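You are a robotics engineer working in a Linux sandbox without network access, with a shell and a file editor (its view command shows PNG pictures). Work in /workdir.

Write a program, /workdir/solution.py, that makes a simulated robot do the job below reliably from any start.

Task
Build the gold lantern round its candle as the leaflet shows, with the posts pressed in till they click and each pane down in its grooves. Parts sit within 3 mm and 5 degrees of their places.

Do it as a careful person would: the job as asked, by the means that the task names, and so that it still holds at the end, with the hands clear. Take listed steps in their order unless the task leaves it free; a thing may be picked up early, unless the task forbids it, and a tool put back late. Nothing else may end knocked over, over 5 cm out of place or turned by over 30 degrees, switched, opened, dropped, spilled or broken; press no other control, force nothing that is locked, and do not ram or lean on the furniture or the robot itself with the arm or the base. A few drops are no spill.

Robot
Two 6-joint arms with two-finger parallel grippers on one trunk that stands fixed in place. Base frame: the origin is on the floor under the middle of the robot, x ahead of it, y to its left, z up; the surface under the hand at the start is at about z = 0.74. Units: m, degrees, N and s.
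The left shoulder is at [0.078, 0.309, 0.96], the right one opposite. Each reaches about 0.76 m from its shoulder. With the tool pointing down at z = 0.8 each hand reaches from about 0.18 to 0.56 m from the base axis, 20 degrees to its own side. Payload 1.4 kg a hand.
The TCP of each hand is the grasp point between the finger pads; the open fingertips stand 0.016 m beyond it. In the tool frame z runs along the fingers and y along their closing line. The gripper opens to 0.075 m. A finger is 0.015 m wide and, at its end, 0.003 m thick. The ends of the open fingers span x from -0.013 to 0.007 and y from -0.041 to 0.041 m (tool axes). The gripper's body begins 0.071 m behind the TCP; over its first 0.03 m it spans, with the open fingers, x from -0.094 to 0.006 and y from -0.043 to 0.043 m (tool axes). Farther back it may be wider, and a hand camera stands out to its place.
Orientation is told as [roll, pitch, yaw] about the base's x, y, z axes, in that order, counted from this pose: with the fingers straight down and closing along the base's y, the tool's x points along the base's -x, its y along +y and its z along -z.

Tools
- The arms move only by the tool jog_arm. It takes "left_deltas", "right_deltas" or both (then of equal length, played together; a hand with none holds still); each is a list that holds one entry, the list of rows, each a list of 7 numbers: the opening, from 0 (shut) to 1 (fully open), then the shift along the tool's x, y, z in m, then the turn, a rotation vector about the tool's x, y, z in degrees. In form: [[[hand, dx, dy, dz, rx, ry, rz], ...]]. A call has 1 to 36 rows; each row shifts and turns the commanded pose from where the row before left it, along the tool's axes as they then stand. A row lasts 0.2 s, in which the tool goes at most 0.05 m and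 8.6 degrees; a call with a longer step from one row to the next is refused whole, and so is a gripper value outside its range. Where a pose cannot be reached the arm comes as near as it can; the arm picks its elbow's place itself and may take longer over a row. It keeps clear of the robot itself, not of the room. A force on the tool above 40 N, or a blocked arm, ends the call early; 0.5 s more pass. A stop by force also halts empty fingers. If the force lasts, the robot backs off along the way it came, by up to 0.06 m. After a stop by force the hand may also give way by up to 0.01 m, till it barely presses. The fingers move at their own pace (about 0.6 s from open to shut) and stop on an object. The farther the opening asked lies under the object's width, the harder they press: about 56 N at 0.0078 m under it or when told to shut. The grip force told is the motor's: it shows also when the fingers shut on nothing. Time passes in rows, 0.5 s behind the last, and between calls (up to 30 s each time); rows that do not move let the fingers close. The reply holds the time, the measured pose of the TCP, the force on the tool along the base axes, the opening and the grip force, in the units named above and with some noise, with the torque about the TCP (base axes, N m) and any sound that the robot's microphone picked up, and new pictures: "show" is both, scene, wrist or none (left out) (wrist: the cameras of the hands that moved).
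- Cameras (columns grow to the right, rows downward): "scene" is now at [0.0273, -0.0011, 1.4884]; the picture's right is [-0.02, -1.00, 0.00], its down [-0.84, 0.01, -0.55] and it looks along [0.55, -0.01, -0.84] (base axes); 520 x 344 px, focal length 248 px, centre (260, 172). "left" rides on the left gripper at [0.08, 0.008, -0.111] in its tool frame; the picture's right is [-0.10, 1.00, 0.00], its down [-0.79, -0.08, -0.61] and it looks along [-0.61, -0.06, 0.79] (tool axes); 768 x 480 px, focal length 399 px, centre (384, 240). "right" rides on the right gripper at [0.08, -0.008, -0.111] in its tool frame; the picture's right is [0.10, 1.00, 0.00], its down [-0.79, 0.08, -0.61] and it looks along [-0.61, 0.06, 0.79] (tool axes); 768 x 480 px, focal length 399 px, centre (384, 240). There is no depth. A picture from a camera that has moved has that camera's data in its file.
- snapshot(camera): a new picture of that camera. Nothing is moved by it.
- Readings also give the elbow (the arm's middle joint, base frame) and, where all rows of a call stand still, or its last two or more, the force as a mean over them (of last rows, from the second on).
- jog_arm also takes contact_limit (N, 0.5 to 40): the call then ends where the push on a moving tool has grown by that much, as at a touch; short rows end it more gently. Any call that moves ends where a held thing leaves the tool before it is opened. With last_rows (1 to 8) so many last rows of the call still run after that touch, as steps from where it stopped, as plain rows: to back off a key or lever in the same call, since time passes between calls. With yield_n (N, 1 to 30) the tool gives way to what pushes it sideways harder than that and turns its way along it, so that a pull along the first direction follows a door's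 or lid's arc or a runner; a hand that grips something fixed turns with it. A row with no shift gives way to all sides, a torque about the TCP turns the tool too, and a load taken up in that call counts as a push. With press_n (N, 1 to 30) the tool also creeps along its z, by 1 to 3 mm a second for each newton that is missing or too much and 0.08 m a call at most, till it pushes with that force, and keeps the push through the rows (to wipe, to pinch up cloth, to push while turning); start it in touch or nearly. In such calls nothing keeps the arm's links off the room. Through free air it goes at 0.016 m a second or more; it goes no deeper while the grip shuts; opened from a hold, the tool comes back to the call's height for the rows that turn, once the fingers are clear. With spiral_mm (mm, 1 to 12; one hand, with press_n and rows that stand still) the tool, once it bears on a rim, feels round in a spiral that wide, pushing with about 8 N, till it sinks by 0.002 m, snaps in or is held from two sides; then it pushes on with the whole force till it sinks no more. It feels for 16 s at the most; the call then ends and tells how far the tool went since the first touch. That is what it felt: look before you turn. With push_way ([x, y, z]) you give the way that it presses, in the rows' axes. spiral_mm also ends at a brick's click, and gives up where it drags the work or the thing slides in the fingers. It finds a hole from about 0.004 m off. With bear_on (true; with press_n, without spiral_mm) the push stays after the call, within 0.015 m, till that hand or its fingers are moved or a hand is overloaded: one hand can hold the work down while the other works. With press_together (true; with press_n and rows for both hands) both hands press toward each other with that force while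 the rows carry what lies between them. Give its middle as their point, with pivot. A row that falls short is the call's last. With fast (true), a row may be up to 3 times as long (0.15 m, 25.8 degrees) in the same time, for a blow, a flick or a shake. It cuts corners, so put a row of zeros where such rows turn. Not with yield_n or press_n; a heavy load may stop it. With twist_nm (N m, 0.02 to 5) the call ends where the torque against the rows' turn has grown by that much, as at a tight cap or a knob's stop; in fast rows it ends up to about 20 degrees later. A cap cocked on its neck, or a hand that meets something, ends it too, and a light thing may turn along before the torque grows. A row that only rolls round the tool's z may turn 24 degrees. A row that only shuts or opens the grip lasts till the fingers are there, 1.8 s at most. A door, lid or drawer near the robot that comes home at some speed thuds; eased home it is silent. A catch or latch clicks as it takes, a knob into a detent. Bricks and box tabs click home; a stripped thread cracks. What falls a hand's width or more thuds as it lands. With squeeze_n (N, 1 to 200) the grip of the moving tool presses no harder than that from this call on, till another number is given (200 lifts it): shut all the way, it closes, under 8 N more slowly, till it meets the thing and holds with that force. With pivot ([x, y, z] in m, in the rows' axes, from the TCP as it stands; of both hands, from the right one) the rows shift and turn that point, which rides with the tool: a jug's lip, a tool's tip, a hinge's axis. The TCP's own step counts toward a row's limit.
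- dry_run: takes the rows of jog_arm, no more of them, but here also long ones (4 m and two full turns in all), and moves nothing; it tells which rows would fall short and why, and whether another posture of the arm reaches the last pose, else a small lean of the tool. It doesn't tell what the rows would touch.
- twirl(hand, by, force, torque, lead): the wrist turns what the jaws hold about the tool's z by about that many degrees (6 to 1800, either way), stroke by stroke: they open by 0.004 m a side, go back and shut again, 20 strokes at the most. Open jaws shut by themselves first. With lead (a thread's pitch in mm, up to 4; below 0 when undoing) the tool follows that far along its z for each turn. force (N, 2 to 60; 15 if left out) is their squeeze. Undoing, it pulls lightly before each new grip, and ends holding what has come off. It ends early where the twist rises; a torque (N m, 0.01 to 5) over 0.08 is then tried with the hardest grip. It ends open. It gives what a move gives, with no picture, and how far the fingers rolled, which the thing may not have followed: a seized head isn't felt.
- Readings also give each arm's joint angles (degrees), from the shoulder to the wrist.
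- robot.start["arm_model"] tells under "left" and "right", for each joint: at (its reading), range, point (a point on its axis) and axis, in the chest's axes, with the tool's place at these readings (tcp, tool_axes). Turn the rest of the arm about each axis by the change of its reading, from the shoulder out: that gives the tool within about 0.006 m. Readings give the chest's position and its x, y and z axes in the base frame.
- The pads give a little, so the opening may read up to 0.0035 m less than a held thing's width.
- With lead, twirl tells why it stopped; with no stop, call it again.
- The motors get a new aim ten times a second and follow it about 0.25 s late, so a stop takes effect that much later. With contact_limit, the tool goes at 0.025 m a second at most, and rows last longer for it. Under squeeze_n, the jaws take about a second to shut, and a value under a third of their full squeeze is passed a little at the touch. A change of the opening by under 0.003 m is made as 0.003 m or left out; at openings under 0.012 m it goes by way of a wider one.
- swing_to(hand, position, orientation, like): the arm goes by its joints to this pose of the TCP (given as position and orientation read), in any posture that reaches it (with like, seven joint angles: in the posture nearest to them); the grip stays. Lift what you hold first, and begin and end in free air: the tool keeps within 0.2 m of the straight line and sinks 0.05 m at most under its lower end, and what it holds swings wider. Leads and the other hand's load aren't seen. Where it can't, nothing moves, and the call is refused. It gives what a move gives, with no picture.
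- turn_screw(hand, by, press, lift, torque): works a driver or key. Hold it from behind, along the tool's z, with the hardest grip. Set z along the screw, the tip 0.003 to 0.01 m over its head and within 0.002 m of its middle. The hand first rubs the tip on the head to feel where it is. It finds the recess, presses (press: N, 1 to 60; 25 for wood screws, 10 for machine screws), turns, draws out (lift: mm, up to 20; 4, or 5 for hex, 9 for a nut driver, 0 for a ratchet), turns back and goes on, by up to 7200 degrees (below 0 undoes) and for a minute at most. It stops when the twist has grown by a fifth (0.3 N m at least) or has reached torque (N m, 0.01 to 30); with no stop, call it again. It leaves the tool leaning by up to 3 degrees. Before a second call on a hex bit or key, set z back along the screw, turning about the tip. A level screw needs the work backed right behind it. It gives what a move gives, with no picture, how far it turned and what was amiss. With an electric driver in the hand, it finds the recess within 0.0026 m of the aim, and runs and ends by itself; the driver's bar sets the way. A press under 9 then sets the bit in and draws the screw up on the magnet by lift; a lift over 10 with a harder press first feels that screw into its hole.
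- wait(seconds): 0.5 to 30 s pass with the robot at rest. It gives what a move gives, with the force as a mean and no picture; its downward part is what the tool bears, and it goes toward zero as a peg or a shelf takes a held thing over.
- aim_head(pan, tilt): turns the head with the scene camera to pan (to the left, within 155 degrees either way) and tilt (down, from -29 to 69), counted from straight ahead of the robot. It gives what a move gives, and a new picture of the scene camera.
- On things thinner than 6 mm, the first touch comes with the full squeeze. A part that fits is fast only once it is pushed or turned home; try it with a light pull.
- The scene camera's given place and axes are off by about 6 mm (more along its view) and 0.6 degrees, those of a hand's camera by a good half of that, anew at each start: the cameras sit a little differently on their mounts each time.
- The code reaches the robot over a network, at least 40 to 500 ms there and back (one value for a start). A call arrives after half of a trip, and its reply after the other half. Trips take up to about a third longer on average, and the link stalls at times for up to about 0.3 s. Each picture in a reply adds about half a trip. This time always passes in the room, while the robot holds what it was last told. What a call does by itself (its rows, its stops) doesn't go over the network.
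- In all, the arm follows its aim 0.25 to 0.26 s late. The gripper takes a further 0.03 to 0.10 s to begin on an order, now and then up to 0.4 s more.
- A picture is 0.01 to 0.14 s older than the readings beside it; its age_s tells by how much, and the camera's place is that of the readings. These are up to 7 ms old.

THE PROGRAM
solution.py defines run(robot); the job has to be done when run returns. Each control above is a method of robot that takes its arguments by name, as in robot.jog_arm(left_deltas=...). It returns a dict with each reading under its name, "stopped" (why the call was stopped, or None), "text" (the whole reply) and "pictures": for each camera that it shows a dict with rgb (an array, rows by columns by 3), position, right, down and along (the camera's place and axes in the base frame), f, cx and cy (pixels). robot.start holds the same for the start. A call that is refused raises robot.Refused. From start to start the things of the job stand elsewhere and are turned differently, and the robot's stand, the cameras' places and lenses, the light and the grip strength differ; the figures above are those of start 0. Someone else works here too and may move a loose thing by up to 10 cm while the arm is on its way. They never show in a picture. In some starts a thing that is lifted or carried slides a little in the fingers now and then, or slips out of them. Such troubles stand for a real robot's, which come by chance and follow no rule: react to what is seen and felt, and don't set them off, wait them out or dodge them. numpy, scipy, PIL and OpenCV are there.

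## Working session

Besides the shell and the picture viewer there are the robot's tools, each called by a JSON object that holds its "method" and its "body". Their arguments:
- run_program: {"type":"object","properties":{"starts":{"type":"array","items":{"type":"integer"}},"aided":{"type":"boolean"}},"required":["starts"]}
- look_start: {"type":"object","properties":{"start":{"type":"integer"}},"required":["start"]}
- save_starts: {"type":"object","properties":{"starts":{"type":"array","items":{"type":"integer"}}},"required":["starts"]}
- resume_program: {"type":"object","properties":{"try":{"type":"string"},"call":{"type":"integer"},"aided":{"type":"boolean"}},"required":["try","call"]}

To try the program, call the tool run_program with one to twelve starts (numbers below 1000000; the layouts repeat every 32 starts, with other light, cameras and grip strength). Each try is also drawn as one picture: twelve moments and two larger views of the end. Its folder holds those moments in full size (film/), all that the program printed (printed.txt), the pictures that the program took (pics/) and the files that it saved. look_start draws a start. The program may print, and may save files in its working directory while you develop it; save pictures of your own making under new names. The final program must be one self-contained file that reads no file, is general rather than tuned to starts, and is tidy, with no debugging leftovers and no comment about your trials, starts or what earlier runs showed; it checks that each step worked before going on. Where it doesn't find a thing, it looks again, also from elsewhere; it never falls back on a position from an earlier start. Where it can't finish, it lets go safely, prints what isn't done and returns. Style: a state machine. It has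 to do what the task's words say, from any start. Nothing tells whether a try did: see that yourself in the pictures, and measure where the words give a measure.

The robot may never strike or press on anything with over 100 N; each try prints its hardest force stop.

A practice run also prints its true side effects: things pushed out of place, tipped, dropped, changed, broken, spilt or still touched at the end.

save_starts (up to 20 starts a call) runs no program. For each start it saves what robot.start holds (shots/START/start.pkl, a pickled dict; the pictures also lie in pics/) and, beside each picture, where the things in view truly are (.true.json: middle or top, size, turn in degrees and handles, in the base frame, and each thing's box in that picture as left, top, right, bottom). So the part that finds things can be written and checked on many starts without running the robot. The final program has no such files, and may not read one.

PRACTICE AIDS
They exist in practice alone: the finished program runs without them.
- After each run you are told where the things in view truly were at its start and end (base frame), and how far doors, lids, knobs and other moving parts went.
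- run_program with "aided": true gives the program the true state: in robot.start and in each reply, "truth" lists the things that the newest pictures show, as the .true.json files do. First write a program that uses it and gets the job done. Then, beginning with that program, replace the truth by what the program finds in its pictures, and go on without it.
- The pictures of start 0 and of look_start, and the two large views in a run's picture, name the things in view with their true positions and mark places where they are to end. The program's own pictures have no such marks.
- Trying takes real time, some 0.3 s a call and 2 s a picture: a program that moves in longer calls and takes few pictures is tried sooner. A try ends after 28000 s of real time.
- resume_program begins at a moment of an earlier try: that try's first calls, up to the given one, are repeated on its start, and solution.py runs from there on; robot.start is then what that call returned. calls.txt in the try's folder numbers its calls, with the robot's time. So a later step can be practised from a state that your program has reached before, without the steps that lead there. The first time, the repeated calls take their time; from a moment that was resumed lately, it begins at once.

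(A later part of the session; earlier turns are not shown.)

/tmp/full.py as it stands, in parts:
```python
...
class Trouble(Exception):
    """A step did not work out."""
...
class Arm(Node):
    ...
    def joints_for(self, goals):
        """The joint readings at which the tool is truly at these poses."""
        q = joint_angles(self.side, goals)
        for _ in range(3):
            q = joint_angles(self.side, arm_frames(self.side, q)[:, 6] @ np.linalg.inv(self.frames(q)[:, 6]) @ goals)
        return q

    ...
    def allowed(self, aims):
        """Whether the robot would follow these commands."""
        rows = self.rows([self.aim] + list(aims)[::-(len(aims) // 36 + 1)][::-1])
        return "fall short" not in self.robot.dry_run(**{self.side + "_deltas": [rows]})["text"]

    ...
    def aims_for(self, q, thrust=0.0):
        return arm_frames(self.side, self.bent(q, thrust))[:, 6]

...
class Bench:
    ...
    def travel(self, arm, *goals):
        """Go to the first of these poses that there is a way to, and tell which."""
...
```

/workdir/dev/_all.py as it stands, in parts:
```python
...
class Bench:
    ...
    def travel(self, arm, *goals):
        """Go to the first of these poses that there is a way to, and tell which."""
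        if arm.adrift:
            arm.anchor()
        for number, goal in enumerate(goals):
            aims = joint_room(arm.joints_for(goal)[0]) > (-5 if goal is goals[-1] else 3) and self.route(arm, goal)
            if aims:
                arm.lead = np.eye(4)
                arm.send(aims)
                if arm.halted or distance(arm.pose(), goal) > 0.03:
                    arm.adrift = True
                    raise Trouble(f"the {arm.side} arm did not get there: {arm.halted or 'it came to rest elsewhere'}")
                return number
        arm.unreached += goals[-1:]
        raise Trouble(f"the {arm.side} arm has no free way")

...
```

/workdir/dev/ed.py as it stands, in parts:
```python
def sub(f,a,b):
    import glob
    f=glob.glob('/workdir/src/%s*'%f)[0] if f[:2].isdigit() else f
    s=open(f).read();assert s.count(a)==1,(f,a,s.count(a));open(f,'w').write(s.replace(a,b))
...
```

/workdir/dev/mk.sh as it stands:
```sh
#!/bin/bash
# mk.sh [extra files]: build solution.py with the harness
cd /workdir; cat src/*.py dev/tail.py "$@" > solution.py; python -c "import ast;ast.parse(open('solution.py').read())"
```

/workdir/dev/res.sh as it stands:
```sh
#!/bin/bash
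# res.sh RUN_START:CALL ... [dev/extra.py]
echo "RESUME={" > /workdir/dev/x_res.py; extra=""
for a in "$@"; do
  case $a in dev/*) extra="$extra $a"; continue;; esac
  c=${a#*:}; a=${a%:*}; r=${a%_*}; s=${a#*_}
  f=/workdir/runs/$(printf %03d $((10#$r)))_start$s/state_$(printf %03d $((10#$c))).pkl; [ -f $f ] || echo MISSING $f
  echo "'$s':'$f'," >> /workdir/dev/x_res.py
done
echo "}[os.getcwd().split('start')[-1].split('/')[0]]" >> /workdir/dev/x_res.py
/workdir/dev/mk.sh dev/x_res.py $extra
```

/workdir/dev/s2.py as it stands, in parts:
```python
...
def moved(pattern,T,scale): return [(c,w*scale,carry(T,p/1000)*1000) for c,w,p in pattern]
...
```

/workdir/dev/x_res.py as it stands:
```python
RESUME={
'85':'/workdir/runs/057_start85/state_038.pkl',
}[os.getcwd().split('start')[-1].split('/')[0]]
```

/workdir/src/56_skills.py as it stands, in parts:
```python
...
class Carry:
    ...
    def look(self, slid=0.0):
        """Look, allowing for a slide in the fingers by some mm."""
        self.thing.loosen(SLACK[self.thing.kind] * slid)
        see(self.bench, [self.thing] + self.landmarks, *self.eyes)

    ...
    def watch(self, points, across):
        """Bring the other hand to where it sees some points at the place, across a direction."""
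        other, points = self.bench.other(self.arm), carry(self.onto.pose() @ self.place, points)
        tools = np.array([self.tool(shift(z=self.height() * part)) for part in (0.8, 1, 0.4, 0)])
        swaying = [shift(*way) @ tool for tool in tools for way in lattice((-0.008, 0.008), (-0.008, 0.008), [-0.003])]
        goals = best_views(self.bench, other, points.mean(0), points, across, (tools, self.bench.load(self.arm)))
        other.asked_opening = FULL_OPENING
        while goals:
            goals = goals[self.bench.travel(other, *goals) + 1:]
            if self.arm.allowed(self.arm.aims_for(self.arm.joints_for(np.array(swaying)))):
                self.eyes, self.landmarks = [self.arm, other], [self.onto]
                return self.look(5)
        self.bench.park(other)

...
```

```bash
cd /workdir; sed -n 275,396p runs/059_start94/log.txt | grep -v -E "miss|settle" | cut -c1-170 | head -70; cat src/52_*.py | sed -n '/def best_views/,/^def [a-z_]*(/p'; cat src/40_*.py
```

```text
 205 LOOK l base:15/0.80 roof:116/0.67 postB:47/1.00 paneB:11/1.00 post0:110/0.90 post1:5/0.60 post2:44/1.00 post3:43/0.98   0.1s
 206 t284.3 l 1 rows sum [ 1.4 -1.3  5.9] at [399.4 221.5 869.4] F [0.0, 0.7, 0.1] op 0.0175   
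 207 t285.1 l 1 rows sum [ 0.4 -0.4  0.9] at [399.2 221.5 868.8] F [-0.3, -0.4, 0.4] op 0.0175   
 208 t285.9 l 1 rows sum [ 2.2 -0.5  6.3] at [398.9 221.6 861.8] F [0.6, 0.1, -1.2] op 0.0175   
 209 t286.7 l 1 rows sum [ 1.3 -0.3  3.6] at [398.6 222.1 858.1] F [-0.1, 0.6, -1.3] op 0.0175   
 210 t287.4 l 1 rows sum [ 1.1 -0.1  3.7] at [398.6 221.5 854.4] F [-1.6, 0.6, -0.2] op 0.0175   
 211 t288.3 l 1 rows sum [ 1.4 -0.1  3.6] at [398.6 221.7 852. ] F [0.5, 0.7, 1.7] op 0.0175   
 212 LOOK l base:7/1.00 roof:110/0.67 postB:56/1.00 paneB:2/1.00 post0:100/0.93 post1:32/0.78 post2:17/1.00 post3:5/1.00   0.1s
 213 t289.3 l 1 rows sum [-0.3  0.6 -5. ] at [398.6 222.  853.4] F [-0.4, -0.1, -0.9] op 0.0175   
 214 t290.5 l 2 rows sum [0. 0. 0.] at [399.3 222.8 854.2] F [-0.2, 0.6, 0.0] op 0.0423   
 215 t292.1 l 5 rows sum [  0.5   1.9 -57.1] at [399.8 241.5 905.5] F [-2.1, 0.0, -0.7] op 0.0423   
 216 LOOK l base:78/0.81 roof:120/0.87 postB:74/0.99 paneB:44/0.93 candle:24/1.00 post0:114/0.78 post1:65/0.89 post2:71/0.99 post3:64/0.98 pane2:8/1.00 pane3:29/0.86   0.
   LEFT post0 left [-0.45 -0.12  0.91  0.14 -0.18  0.07] [-0.17 -0.48  0.07  0.01 -0.25  0.03]
 218 t296.5 l 17 rows sum [ -0.3 -51.6  -0.7] at [374.5 223.1 909.5] F [0.0, 0.9, 0.1] op 0.0423   
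 219 LOOK l postB:71/1.00 post0:112/0.96 post1:136/0.95 post3:103/0.99   0.1s
 220 t297.9 l 3 rows sum [ 0.2 -0.8 15.6] at [379.8 222.1 895.3] F [1.1, -0.4, 0.9] op 0.0423   
 221 t298.7 l 1 rows sum [1.5 0.2 1.7] at [379.2 222.8 892.6] F [-0.1, -0.5, -0.4] op 0.0423   
 222 t300.3 l 5 rows sum [ 1.5 -0.4 34.5] at [389.9 221.8 859.6] F [0.2, 1.0, 1.0] op 0.0423   
 223 LOOK l postB:85/1.00 post0:106/0.96 post1:121/0.98 post3:36/0.97   0.1s
 224 t301.3 l 1 rows sum [0.4 1.3 6.1] at [391.6 222.8 853.3] F [0.1, -0.9, 0.9] op 0.0423   
 225 t302.5 l 2 rows sum [0. 0. 0.] at [391.4 223.9 853.4] F [-0.2, -0.5, 1.1] op 0.0175   
 226 t304.1 l 5 rows sum [-13.5   0.8 -27.5] at [390.8 224.3 878.9] F [-1.5, 0.2, -0.7] op 0.0175   
 227 LOOK l postB:64/1.00 post0:103/0.87 post1:135/0.95 post3:46/0.98   0.1s
 229 t311.2 l 29 rows sum [-181.  -223.6   40.3] at [357.9 -61.1 895.1] F [3.0, -3.0, -1.1] op 0.0175   
 230 LOOK l base:218/0.93 paneB:70/1.00 candle:60/0.97 post0:103/0.95 post2:2/1.00 pane0:151/0.85 pane1:122/0.91 pane2:34/0.76   0.1s
 232 t316.0 r 18 rows sum [106.3 311.1  74.5] at [201.8 -89.9 923.3] F [0.1, -0.7, 0.0] op 0.0749   
 235 LOOK l r base:427/0.93 roof:109/0.69 postB:123/0.98 paneB:154/0.99 candle:120/0.94 post0:189/0.84 post1:52/0.88 post2:63/0.75 post3:121/0.88 pane0:246/0.85 pane1:212
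 236 t317.8 l 3 rows sum [ 6.4 -1.1 16.9] at [356.5 -63.4 882.3] F [1.5, -1.1, -0.6] op 0.0175   
 238 LOOK l r base:438/0.93 roof:109/0.68 postB:123/0.99 paneB:152/0.99 candle:123/0.93 post0:188/0.80 post1:52/0.92 post2:86/0.80 post3:122/0.88 pane0:253/0.88 pane1:196
 239 t319.2 l 1 rows sum [ 1.5 -1.5  5.5] at [355.9 -63.1 876.2] F [0.5, 0.7, -0.4] op 0.0175   
 240 t320.0 l 1 rows sum [ 0.8 -0.6  3. ] at [355.8 -63.9 874.1] F [1.9, -1.4, -0.7] op 0.0175   
 241 t320.8 l 1 rows sum [ 0.9 -0.5  2.4] at [355.3 -63.9 870.3] F [2.0, -1.5, -0.1] op 0.0175   
 242 t321.6 l 1 rows sum [ 0.7 -0.2  1.8] at [355.2 -63.2 868.5] F [0.4, -0.8, -0.1] op 0.0175   
 243 t322.4 l 1 rows sum [ 0.6 -0.2  2.5] at [355.2 -63.9 866.6] F [0.0, 0.5, -1.1] op 0.0175   
 244 t323.2 l 1 rows sum [ 1.2 -0.2  3.1] at [355.6 -64.6 863.7] F [-0.8, 0.6, -0.4] op 0.0175   
 245 t323.9 l 1 rows sum [ 1.9 -0.5  3.9] at [355.4 -64.1 859.3] F [0.8, -0.7, -1.0] op 0.0175   
 246 t324.8 l 1 rows sum [ 0.8 -0.2  2. ] at [355.2 -64.1 857.7] F [0.4, 0.7, 0.2] op 0.0175   
 248 t326.6 l 6 rows sum [ 23.6 -12.3  15. ] at [355.7 -62.8 856.2] F [0.0, -0.3, 6.3] op 0.0175   
 250 t327.9 l 3 rows sum [12.4 -7.1 10.4] at [354.4 -63.7 855.6] F [1.5, -1.2, 9.1] op 0.0175   
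 252 t329.1 l 3 rows sum [12.2 -7.  10.4] at [354.2 -62.3 854.4] F [0.3, 0.4, 14.0] op 0.0175   
 254 t330.4 l 3 rows sum [12.  -6.8 10.3] at [352.9 -62.2 852.5] F [-0.3, 0.2, 19.0] op 0.0175  ['heard: snap'] 
 255 t333.2 l 10 rows sum [-61.   34.4 -53.3] at [355.4 -64.3 857.2] F [0.8, -0.8, -1.8] op 0.0175   
 256 t334.0 l 1 rows sum [ 1.6 -0.8  1.9] at [355.8 -64.3 856.6] F [-1.2, 1.9, -2.3] op 0.0175   
 257 t335.1 l 2 rows sum [0. 0. 0.] at [356.3 -63.8 858.3] F [-0.9, -0.2, 0.1] op 0.0423   
 258 t336.8 l 5 rows sum [ -0.5   2.3 -56. ] at [356.  -44.5 908.9] F [0.0, 0.6, -1.2] op 0.0423   
 260 LOOK l r base:425/0.91 roof:111/0.69 postB:125/0.98 paneB:170/0.98 candle:121/0.91 post0:240/0.82 post1:50/0.90 post2:124/0.89 post3:123/0.88 pane0:189/0.87 pane1:11
   LEFT post0 left [-0.04 -0.36  1.24 -0.01  0.16 -0.44] [ 0.4   0.16  0.03  0.08  0.   -0.19]
 260 t STATE set_post
 262 t341.7 r 17 rows sum [ -94.1 -319.   -74.8] at [ 264.2 -398.5 1029.8] F [-0.4, 1.2, -2.0] op 0.0749   
 264 t345.0 l 13 rows sum [217.2  32.8 -71.3] at [403.2 182.6 910.2] F [-0.1, 0.5, 0.8] op 0.0423   
 265 LOOK l base:98/0.86 roof:75/0.71 postB:52/1.00 paneB:50/0.96 candle:15/1.00 post0:114/0.67 post1:111/0.92 post2:78/0.85 post3:90/0.99 pane2:13/1.00 pane3:50/0.90   0
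 266 t346.5 l 3 rows sum [-1.4 -2.1 16.4] at [400.2 176.6 894. ] F [-0.4, -0.6, 0.7] op 0.0423   
 267 t348.0 l 5 rows sum [ 0.1 -1.5 35.8] at [399.2 164.2 861.3] F [-1.0, -0.7, 1.0] op 0.0423   
 268 LOOK l base:46/0.87 roof:60/0.63 postB:54/1.00 paneB:38/0.97 candle:20/1.00 post0:62/0.68 post1:120/0.92 post2:43/0.88 post3:55/1.00 pane2:4/1.00 pane3:22/0.91   0.1
 269 t349.1 l 1 rows sum [-0.1 -0.7  7.4] at [398.7 161.2 854.1] F [-0.1, 0.1, 0.0] op 0.0423   
 270 t350.3 l 2 rows sum [0. 0. 0.] at [398.8 161.6 853.7] F [0.6, 0.0, -0.2] op 0.0175   
 271 t351.9 l 5 rows sum [-10.4   4.7 -29.7] at [399.8 161.8 878.9] F [0.7, -0.4, -1.3] op 0.0175   
 272 LOOK l base:57/0.98 roof:61/0.67 postB:49/1.00 paneB:22/0.95 post0:16/0.19 post1:105/0.88 post2:44/0.89 post3:32/0.97   0.1s
 274 t360.6 l 22 rows sum [-321.9 -116.6   90. ] at [ 263.9 -165.   904.8] F [-1.6, 4.1, -1.7] op 0.0175   
 275 LOOK l base:45/0.98 paneB:78/0.97 candle:9/1.00 post1:110/0.92 post2:115/0.93 pane0:36/0.86 pane1:134/0.84 pane2:154/0.72 pane3:176/0.84   0.1s
 277 t373.6 r 28 rows sum [220.3 217.8  35.3] at [ 105.5 -150.2  922. ] F [-0.3, -0.1, 0.2] op 0.0749   
 280 LOOK l r base:133/0.73 roof:53/0.85 postB:112/0.96 paneB:118/0.97 candle:66/0.98 post0:103/0.73 post1:181/0.89 post2:127/0.92 post3:16/0.94 pane0:37/0.84 pane1:135/0
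 281 t375.4 l 3 rows sum [ 7.3 -0.6 18.3] at [ 264.1 -165.9  885.7] F [-0.3, -0.7, -0.7] op 0.0175   
 283 LOOK l r base:128/0.73 roof:53/0.85 postB:113/0.96 paneB:114/0.96 candle:75/0.99 post0:103/0.77 post1:174/0.89 post2:137/0.93 post3:16/0.94 pane0:19/0.84 pane1:127/0
 284 t376.6 l 1 rows sum [ 2.4 -1.   5. ] at [ 262.9 -165.1  880.6] F [-0.8, 1.8, -1.1] op 0.0175   
 285 t377.4 l 1 rows sum [ 1.1 -0.6  3.3] at [ 263.6 -165.4  877.7] F [0.4, -2.6, 0.5] op 0.0175   
 286 t378.2 l 1 rows sum [ 0.9 -0.9  2.4] at [ 261.9 -165.7  874.2] F [-0.3, -0.1, -0.6] op 0.0175   
 287 t379.0 l 1 rows sum [ 0.8 -0.1  1.9] at [ 261.6 -165.4  871.5] F [-0.3, 0.8, -0.2] op 0.0175   
 288 t379.8 l 1 rows sum [0.7 0.  2.1] at [ 261.5 -165.9  870.5] F [-0.3, 0.9, 0.4] op 0.0175   
 289 t380.6 l 1 rows sum [1.3 0.  3.1] at [ 262.2 -165.7  864.5] F [0.8, -2.7, -0.5] op 0.0175   
def best_views(bench, arm, target, points, across=None, busy=None):
    """A few tool poses from which the arm's camera sees points round a target well, if
    possible at right angles to a direction. busy gives tool poses and the load of
    the other arm, the first of them as it will stand for the picture."""
    obstacles, other = bench.obstacles(arm, other_arm=busy is None), bench.other(arm)
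    screens = [(thing.shape, thing.pose(), -0.001) for thing in bench.placed() if thing.parent is not other]
    screens.append((PLATFORM_SHAPE, PLATFORM, 0.0))
    frames = other.frames(other.joints() if busy is None else other.joints_for(busy[0]))
    if busy is not None:
        obstacles.balls = shunned(arm_balls(frames, 0.045, busy[1]))
    screens += [(shape, frames[0, link], 0.0) for link, shape in LIMB_SHAPES.items()]
    screens.append((gripper_shape(other.side, other.opening)[0], frames[0, 6], 0.0))
    tools, merits = [], []
    for yaw, slope, span in itertools.product(range(-180, 180, 15), (16, 26, 37, 49, 62), (0.23, 0.28, 0.34, 0.42)):
        way = -tool_pose((0, 0, 0), yaw, 90 - slope)[:3, 2]
        T = tool_pose((0, 0, 0), yaw, 62 - slope)
        T[:3, 3] = target + way * span - T[:3, :3] @ arm.camera.local[:3, 3]
        tools.append(T)
        merits.append((1.15 - (0 if across is None else (way @ across) ** 2)) * np.cos(np.radians(slope - 20)) / span)
    tools, merits = np.array(tools), np.array(merits) / (1 + bench.whim(len(merits)))
    near = joint_room(joint_angles(arm.side, tools)) > 8
    tools, merits = tools[near], merits[near]
    q = arm.joints_for(tools)
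    rows = arm_balls(arm.frames(q), FULL_OPENING)
    inside = (np.abs(rows[..., :2]) + rows[..., 3:] < np.maximum((0.58, 0.56), np.abs(target[:2]))).all((1, 2))
    gaps = np.min([layer.gaps(rows) for layer in [obstacles] + bench.litter(arm)], 0)
    free = inside & (joint_room(q) > 4) & (outreach(arm.frames(q)) > 0.1) & (gaps > 0.018)
    own, best = gripper_shape(arm.side, FULL_OPENING)[0], [(0.0, None)] * 4
    for merit, T in sorted(zip(merits[free], tools[free]), key=lambda pair: -pair[0]):
        if merit <= best[-1][0]:
            break
        camera = T @ arm.camera.local
        seen = carry(inv(camera), points)
        shown = (np.abs(seen[:, :2]) < seen[:, 2:] * (0.9, 0.57)).all(1)
        shown &= ~hidden_by(screens + [(own, T, 0.003)], camera[:3, 3], points)
        merit *= shown.mean() ** 2 * (1 - 0.3 * min(1, float(distance(T, arm.pose())) / 0.3))
        best = sorted(best + [(merit, T)], key=lambda pair: -pair[0])[:4]
    return [T for merit, T in best if merit > 0]


def site_cost(bench, site, movable):
# --------------------------------------------------------------------------
# An arm: where it truly is, and how to move it
# --------------------------------------------------------------------------
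FULL_OPENING = 0.075
SAG = np.array([0, 0.07, 0.03, 0.6, 0.6, 0])
STIFFNESS = np.radians([80, 80, 80, 10, 10, 10])
PLAY = doubt(0.9, 0.9, 0.3, 0.3)


class Trouble(Exception):
    """A step did not work out."""


def distance(A, B):
    """How far apart poses are, a turn counting as it would at 0.2 m."""
    cosine = ((A[..., :3, :3] * B[..., :3, :3]).sum((-1, -2)) - 1) / 2
    return np.linalg.norm(A[..., :3, 3] - B[..., :3, 3], axis=-1) + 0.2 * np.arccos(np.clip(cosine, -1, 1))


def miss(A, B):
    """How far a part is from a pose. Sideways counts most."""
    x, y, z, *turn = offset(inv(B) @ A)
    return norm([x, y, z / 2, *np.multiply(turn, 0.6)]) / 1000


class Arm(Node):
    """The estimated values are the joints' offsets and sag, the shift and lean
    of the arm's foot, and some play at the tool that changes as the arm moves."""

    def __init__(self, robot, belief, side):
        super().__init__(belief, np.r_[1.2, 1.2, 1.2, 2.5, 2.5, 2.5, 0, 0.07, 0.1, 0.4, 0.6, 0, 8, 8, 8, 1, 1, 0, PLAY])
        self.robot, self.side = robot, side
        self.halted, self.adrift, self.clicks, self.weight = None, False, 0, 0.0
        self.handling, self.source, self.lifted, self.unreached = None, None, None, []
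        self.play = slice(self.slots.stop - 6, self.slots.stop)
        self.hear(robot.start)
        self.aim, self.lead, self.asked_opening = self.read, np.eye(4), min(self.opening, FULL_OPENING)
        twist = self.slope()
        belief.expect_small((twist[:3] + np.cross(twist[3:].T, self.point()).T) * 1000, 6.0)
        picture = robot.start["pictures"][side]
        self.told_mount = inv(self.read) @ camera_pose(picture)
        self.camera = Node(belief, np.zeros(6), self.true_mount(picture))
        self.camera.parent = self

    def true_mount(self, picture):
        """The camera's place on the hand, from where it sees the fingers."""
        belief = Belief()
        nominal = pose(self.told_mount[:3, :3], (0.0805, 0.008 * SIDES[self.side], -0.1105))
        camera = Node(belief, doubt(4, 4, 0.3, 0.3), nominal)
        fingers = Thing(belief, "fingers", gripper_shape(self.side, self.opening)[1])
        fit = fit_edges(belief, [View(picture, camera)], [fingers], list)
        return camera.pose() if fit.share() > 0.6 else nominal

    def hear(self, reply):
        R = Rotation.from_euler("xyz", reply[self.side + "_orientation"], degrees=True).as_matrix()
        self.read = pose(R, reply[self.side + "_position"]) @ DOWN
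        self.opening, self.posture = reply[self.side + "_opening"], reply[self.side + "_joint angles"]

    def view(self):
        picture = self.robot.snapshot(camera=self.side)["pictures"][self.side]
        self.read = camera_pose(picture) @ inv(self.told_mount)
        self.belief.loosen(self.play, PLAY * 0.2)
        return View(picture, self.camera)

    def joints(self):
        return joint_angles(self.side, self.read)[0]

    def frames(self, q, x=None):
        """The true frames for joint readings."""
        x = self.belief.x[self.slots] if x is None else x
        bent = q + x[:6] + (SAG + x[6:12]) * weight_torques(self.side, q)
        frames = about(arm_foot(self.side), nudge(x[12:18])) @ arm_frames(self.side, bent)
        frames[:, 6] = frames[:, 6] @ nudge(x[18:])
        return frames

    def balls(self):
        return shunned(arm_balls(self.frames(self.joints()), self.opening))

    def relative(self, x):
        key = self.read.tobytes() + x.tobytes()
        if getattr(self, "key", None) != key:
            self.key, self.tool = key, self.frames(self.joints(), x)[0, 6]
        return self.tool

    def joints_for(self, goals):
        """The joint readings at which the tool is truly at these poses."""
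        q = joint_angles(self.side, goals)
        for _ in range(3):
            q = joint_angles(self.side, arm_frames(self.side, q)[:, 6] @ np.linalg.inv(self.frames(q)[:, 6]) @ goals)
        return q

    def rows(self, chain):
        return [[self.asked_opening / FULL_OPENING] + (offset(inv(a) @ b) / np.repeat([1000, 1], 3)).tolist()
                for a, b in zip(chain, chain[1:])]

    def allowed(self, aims):
        """Whether the robot would follow these commands."""
        rows = self.rows([self.aim] + list(aims)[::-(len(aims) // 36 + 1)][::-1])
        return "fall short" not in self.robot.dry_run(**{self.side + "_deltas": [rows]})["text"]

    def send(self, aims, step=0.045):
        """Command these poses in turn, in rows no longer than step."""
        before, chain = self.joints(), [self.aim]
        for aim in aims:
            start = chain[-1]
            count = int(max(distance(start, aim) / step, norm(offset(inv(start) @ aim)[3:]) / 8.3)) + 1
            chain += [blend(start, aim, (k + 1) / count) for k in range(count)]
        rows = self.rows(chain)
        for first in range(0, len(rows), 36):
            reply = self.robot.jog_arm(**{self.side + "_deltas": [rows[first:first + 36]]})
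            self.hear(reply)
            self.clicks += "snap" in reply["text"]
            self.aim = chain[min(first + 36, len(rows))]
            self.halted = reply["stopped"] or ("out of reach" if "out of reach" in reply["text"] else None)
            if self.halted:
                self.aim, self.lead, self.adrift = self.read, np.eye(4), True
                break
        keep = 0.95 * np.exp(-norm(self.joints() - before) / 40)
        self.belief.loosen(self.play, PLAY * np.sqrt(1 - keep ** 2), keep)

    def bent(self, q, thrust):
        """The posture to command so that the soft joints, at the readings q, bear the load and exert a thrust."""
        frames = arm_frames(self.side, q)
        return q + joint_torques(self.side, frames, frames[:, 6, :3, 3], Z * self.weight + thrust) / STIFFNESS

    def aims_for(self, q, thrust=0.0):
        return arm_frames(self.side, self.bent(q, thrust))[:, 6]

    def move(self, goals, step=0.012, thrust=0.0):
        """Go straight to a true pose, or through several. The command leads by what friction has lately asked for."""
        q = self.joints_for(goals)
        if joint_room(q).min() > -5:
            self.send(self.lead @ self.aims_for(q, thrust), step)
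        if joint_room(q).min() <= -5 or self.halted == "out of reach":
            self.unreached.append(np.reshape(goals, (-1, 4, 4))[-1])
            raise Trouble(f"the {self.side} arm cannot reach there")
        if self.halted:
            raise Trouble(f"the {self.side} arm was halted: {self.halted}")

    def steer(self, goal, step=0.008, thrust=0.0):
        """Move, and learn from the miss for the next move."""
        self.move(goal, step, thrust)
        self.lead = blend(np.eye(4), goal @ inv(self.pose()), 0.5) @ self.lead

    def settle(self, goal, tolerance, part=np.eye(4)):
        """Steer till a part, given in the tool's frame, is close enough to where it should be."""
        for _ in range(8):
            if miss(self.pose() @ part, goal @ part) < tolerance:
                break
            self.steer(goal)

    def relax(self):
        """Stop pushing."""
        self.lead, aims = np.eye(4), self.aims_for(self.joints())
        if distance(self.aim, aims[0]) > 0.003:
            self.send(aims, 0.02)

    def anchor(self):
        """After a halt the commanded pose is only roughly known. Command the present one outright."""
        aim = self.aims_for(self.joints())[0]
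        orientation = Rotation.from_matrix((aim @ DOWN)[:3, :3]).as_euler("xyz", degrees=True)
        with contextlib.suppress(self.robot.Refused):
            self.hear(self.robot.swing_to(hand=self.side, position=aim[:3, 3].tolist(),
                                          orientation=orientation.tolist(), like=self.posture))
            self.aim, self.adrift = aim, False

    def holds(self, width):
        return max(0.0015, width - 0.004) < self.opening < width + 0.002

    def grip(self, opening):
        self.asked_opening = min(opening, FULL_OPENING)
        self.send([self.aim] * 2)
```

```bash
cd /workdir/dev; cat ed.py; cat x_stop.py; cat > e1.py <<'EOF'
from ed import *
sub('40','''    """A step did not work out."""
''','''    """A step did not work out."""


class NoWay(Trouble):
    """An arm has no route to where it should go, and has not moved."""
''')
sub('48','''raise Trouble(f"the {arm.side} arm has no free way")''','''raise NoWay(f"the {arm.side} arm has no free way")''')
sub('56','''        """Bring the other hand to where it sees some points at the place, across a direction."""''',
'''        """If it can get there, bring the other hand to where it sees some points at the place, across a direction."""''')
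sub('56','''        while goals:
            goals = goals[self.bench.travel(other, *goals) + 1:]
            if self.arm.allowed(self.arm.aims_for(self.arm.joints_for(np.array(swaying)))):
                self.eyes, self.landmarks = [self.arm, other], [self.onto]
                return self.look(5)
''','''        with contextlib.suppress(NoWay):
            while goals:
                goals = goals[self.bench.travel(other, *goals) + 1:]
                if self.arm.allowed(self.arm.aims_for(self.arm.joints_for(np.array(swaying)))):
                    self.eyes, self.landmarks = [self.arm, other], [self.onto]
                    return self.look(5)
''')
EOF
python e1.py; cd ..; dev/res.sh 59_94:138 dev/x_stop.py
```

```text
def sub(f,a,b):
    import glob
    f=glob.glob('/workdir/src/%s*'%f)[0] if f[:2].isdigit() else f
    s=open(f).read();assert s.count(a)==1,(f,a,s.count(a));open(f,'w').write(s.replace(a,b))
def between(f,a,b,new):
    import glob
    f=glob.glob('/workdir/src/%s*'%f)[0] if f[:2].isdigit() else f
    s=open(f).read();assert s.count(a)==1,(f,a,s.count(a));i=s.index(a);j=s.index(b,i+1) if b else len(s);open(f,'w').write(s[:i]+new+s[j:])
_progress=Builder.progress
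def progress_(b,part):
    _progress(b,part);print('placed',part.kind);b.decide=lambda:None
Builder.progress=progress_
```

{"method": "resume_program", "body": {"try": "059_start94", "call": 138, "aided": true}}

```text
start 94: the program ran to its end; ended at 197 s after 34 calls; force stops 0; side effects: none; picture: runs/060_start94/film.png
truly, at the start (base frame, m): lantern base middle [0.334, -0.109, 0.754], turned 142.0 degrees; lantern candle middle [0.341, -0.287, 0.78], turned -130.0 degrees; lantern roof middle [0.279, 0.156, 0.776], turned 82.0 degrees; trellis pane middle [0.43, -0.349, 0.804], turned -95.0 degrees; trellis pane middle [0.48, -0.353, 0.804], turned -95.0 degrees; trellis pane middle [0.529, -0.357, 0.804], turned -95.0 degrees; trellis pane middle [0.579, -0.361, 0.804], turned -95.0 degrees; lantern post middle [0.396, 0.223, 0.813], turned -90.0 degrees; lantern post middle [0.396, 0.163, 0.813], turned -90.0 degrees; lantern post middle [0.397, 0.103, 0.813], turned -90.0 degrees; lantern post middle [0.397, 0.043, 0.813], turned -90.0 degrees; large crystal ball middle [0.46, -0.675, 0.757], turned -90.0 degrees; slotted block middle [0.504, -0.355, 0.753], turned -95.0 degrees; post block middle [0.396, 0.133, 0.75], turned -90.0 degrees; cross arm middle [0.325, -0.825, 0.761], turned -90.0 degrees; small crystal ball middle [0.46, -0.76, 0.755], turned -90.0 degrees
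truly, at the end (base frame, m): lantern base middle [0.311, -0.11, 0.754], turned 93.0 degrees; lantern candle middle [0.311, -0.111, 0.8], turned -111.0 degrees; lantern roof middle [0.279, 0.156, 0.776], turned 82.0 degrees; trellis pane middle [0.43, -0.349, 0.804], turned -95.0 degrees; trellis pane middle [0.48, -0.353, 0.804], turned -95.0 degrees; trellis pane middle [0.529, -0.357, 0.804], turned -95.0 degrees; trellis pane middle [0.579, -0.361, 0.804], turned -95.0 degrees; lantern post middle [0.266, -0.161, 0.814], turned -86.0 degrees; lantern post middle [0.362, -0.156, 0.814], turned -87.0 degrees; slotted block middle [0.504, -0.355, 0.753], turned -95.0 degrees; lantern leaflet middle [0.658, 0.047, 0.873], turned -99.0 degrees; large crystal ball middle [0.46, -0.675, 0.757], turned -90.0 degrees
placed post
calls 34 pics 6 real s 76 cpu 16
```

```bash
cd /workdir; grep -v -E "miss " runs/060_start94/log.txt | cut -c1-170 | tail -32
```

```text
     settle 1 calls, left [-0.51  0.82 -4.34 -0.41  0.23  0.23]
   7 t152.1 l 5 rows sum [-0.3 -1.1 36.2] at [399.5 227.  860.3] F [0.2, -0.6, 0.8] op 0.0416   
   8 LOOK l base:43/0.79 roof:99/0.71 postB:77/1.00 paneB:39/0.95 candle:22/1.00 post0:127/0.91 post1:50/0.82 post2:27/1.00 post3:13/1.00 pane2:2/1.00 pane3:13/0.92   0.1
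   9 t153.4 l 2 rows sum [-1.6 -0.9  7.6] at [398.7 222.3 853.4] F [0.3, -0.6, -0.6] op 0.0416   
     settle 1 calls, left [-0.85  0.5  -0.51  0.   -0.11  0.19]
  10 t154.6 l 2 rows sum [0. 0. 0.] at [398.  222.4 852.7] F [0.1, -0.6, 0.8] op 0.0175   
  11 t156.2 l 5 rows sum [-10.    2.8 -28.4] at [397.6 222.8 877.6] F [-0.3, -0.7, -1.9] op 0.0175   
     settle 1 calls, left [ 0.54 -0.58  0.84  0.56  0.04 -0.36]
  12 LOOK l base:22/0.95 roof:124/0.68 postB:47/1.00 post0:109/0.73 post1:20/1.00 post2:49/1.00 post3:29/1.00   0.1s
  14 t165.2 l 25 rows sum [-377.  -114.4  102.9] at [ 262.  -165.7  899.8] F [2.1, -1.4, -0.6] op 0.0175   
  15 LOOK l base:43/0.98 paneB:76/0.99 candle:11/1.00 post0:109/0.93 post2:122/0.90 pane0:20/0.90 pane1:124/0.78 pane2:149/0.74 pane3:180/0.82   0.1s
  16 t177.7 l 3 rows sum [ 7.1 -0.6 18.3] at [ 262.1 -166.1  882.6] F [-0.4, -0.8, -0.3] op 0.0175   
  17 LOOK l base:39/1.00 paneB:70/0.97 candle:19/1.00 post0:109/0.92 post2:124/0.94 pane0:11/1.00 pane1:112/0.72 pane2:124/0.69 pane3:179/0.82   0.1s
  18 t178.7 l 1 rows sum [1.8 0.  4.3] at [ 261.7 -166.3  879.2] F [-1.0, 3.5, -1.2] op 0.0175   
  19 t179.5 l 1 rows sum [1.2 0.3 2.9] at [ 263.5 -166.   877.3] F [2.0, -2.1, -0.2] op 0.0175   
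  20 t180.3 l 1 rows sum [ 0.9 -0.6  2.5] at [ 261.9 -166.4  874.3] F [1.2, -2.7, -0.9] op 0.0175   
     settle 1 calls, left [ 0.14 -0.16  0.81  0.19  0.01  0.06]
  21 t181.1 l 1 rows sum [0.9 0.2 2.2] at [ 263.  -166.5  873.6] F [-0.4, 0.5, 0.0] op 0.0175   
  22 t181.9 l 1 rows sum [ 1.4 -0.4  3.2] at [ 262.7 -166.5  868.8] F [-0.5, 0.6, -1.1] op 0.0175   
  23 t182.7 l 1 rows sum [ 1.1 -0.3  2.7] at [ 262.6 -166.5  867.8] F [0.3, -1.1, -0.7] op 0.0175   
  24 t183.5 l 1 rows sum [ 1.8 -0.3  4.5] at [ 262.2 -166.8  862.5] F [-0.1, -1.2, -0.4] op 0.0175   
  25 t184.3 l 1 rows sum [ 0.9 -0.   2. ] at [ 263.3 -166.2  861. ] F [0.2, -1.5, 1.0] op 0.0175   
  26 t186.0 l 6 rows sum [28.6 -7.7 17.6] at [ 261.8 -165.8  859.6] F [0.8, -1.0, 7.4] op 0.0175   
  27 t187.4 l 4 rows sum [15.  -4.5 12. ] at [ 262.  -165.3  858.6] F [-0.4, 0.5, 9.1] op 0.0175   
  28 t188.8 l 4 rows sum [14.7 -4.4 12. ] at [ 261.3 -164.6  857.7] F [-0.3, -0.7, 13.0] op 0.0175   
  29 t190.2 l 4 rows sum [14.3 -4.3 11.9] at [ 260.3 -163.5  855.7] F [-0.3, 1.4, 16.8] op 0.0175  ['heard: snap'] 
  30 t193.0 l 11 rows sum [-73.4  21.7 -61.2] at [ 261.9 -167.   860. ] F [-2.3, 3.8, -2.3] op 0.0175   
  31 t193.8 l 1 rows sum [ 1.6 -2.   2.7] at [ 261.7 -167.4  859.7] F [-3.3, 5.3, -2.5] op 0.0175   
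  32 t195.0 l 2 rows sum [0. 0. 0.] at [ 262.9 -167.6  860.3] F [-0.9, -0.9, 0.3] op 0.0423   
  33 t196.7 l 5 rows sum [ -1.5   2.2 -54.8] at [ 262.  -149.5  911.3] F [1.3, -1.7, 0.3] op 0.0423   
  34 LOOK l base:32/1.00 paneB:87/0.98 candle:20/1.00 post0:112/0.94 post2:132/0.95 pane0:64/0.80 pane1:142/0.75 pane2:144/0.78 pane3:137/0.85   0.1s
   LEFT post0 left [ 0.17  0.38  0.85 -0.01  0.09 -0.1 ] [ 0.46 -0.04  0.5  -0.06  0.05  0.13]
```

```bash
cd /workdir; mkdir -p old/s060; cp src/* old/s060/; cat src/*.py > solution.py; python dev/lint.py solution.py; wc solution.py; grep -n -E "open\(|pickle|truth|/workdir|import " solution.py
```

```text
unused local colour_search score
unused arg loosen sigma
attrs never read {'key'}
triple blanks []
  2563  15173 126146 solution.py
1:import contextlib
2:import itertools
4:import cv2
5:import numpy as np
6:from scipy.sparse.csgraph import dijkstra
7:from scipy.spatial import ConvexHull
8:from scipy.spatial.distance import cdist
9:from scipy.spatial.transform import Rotation
```

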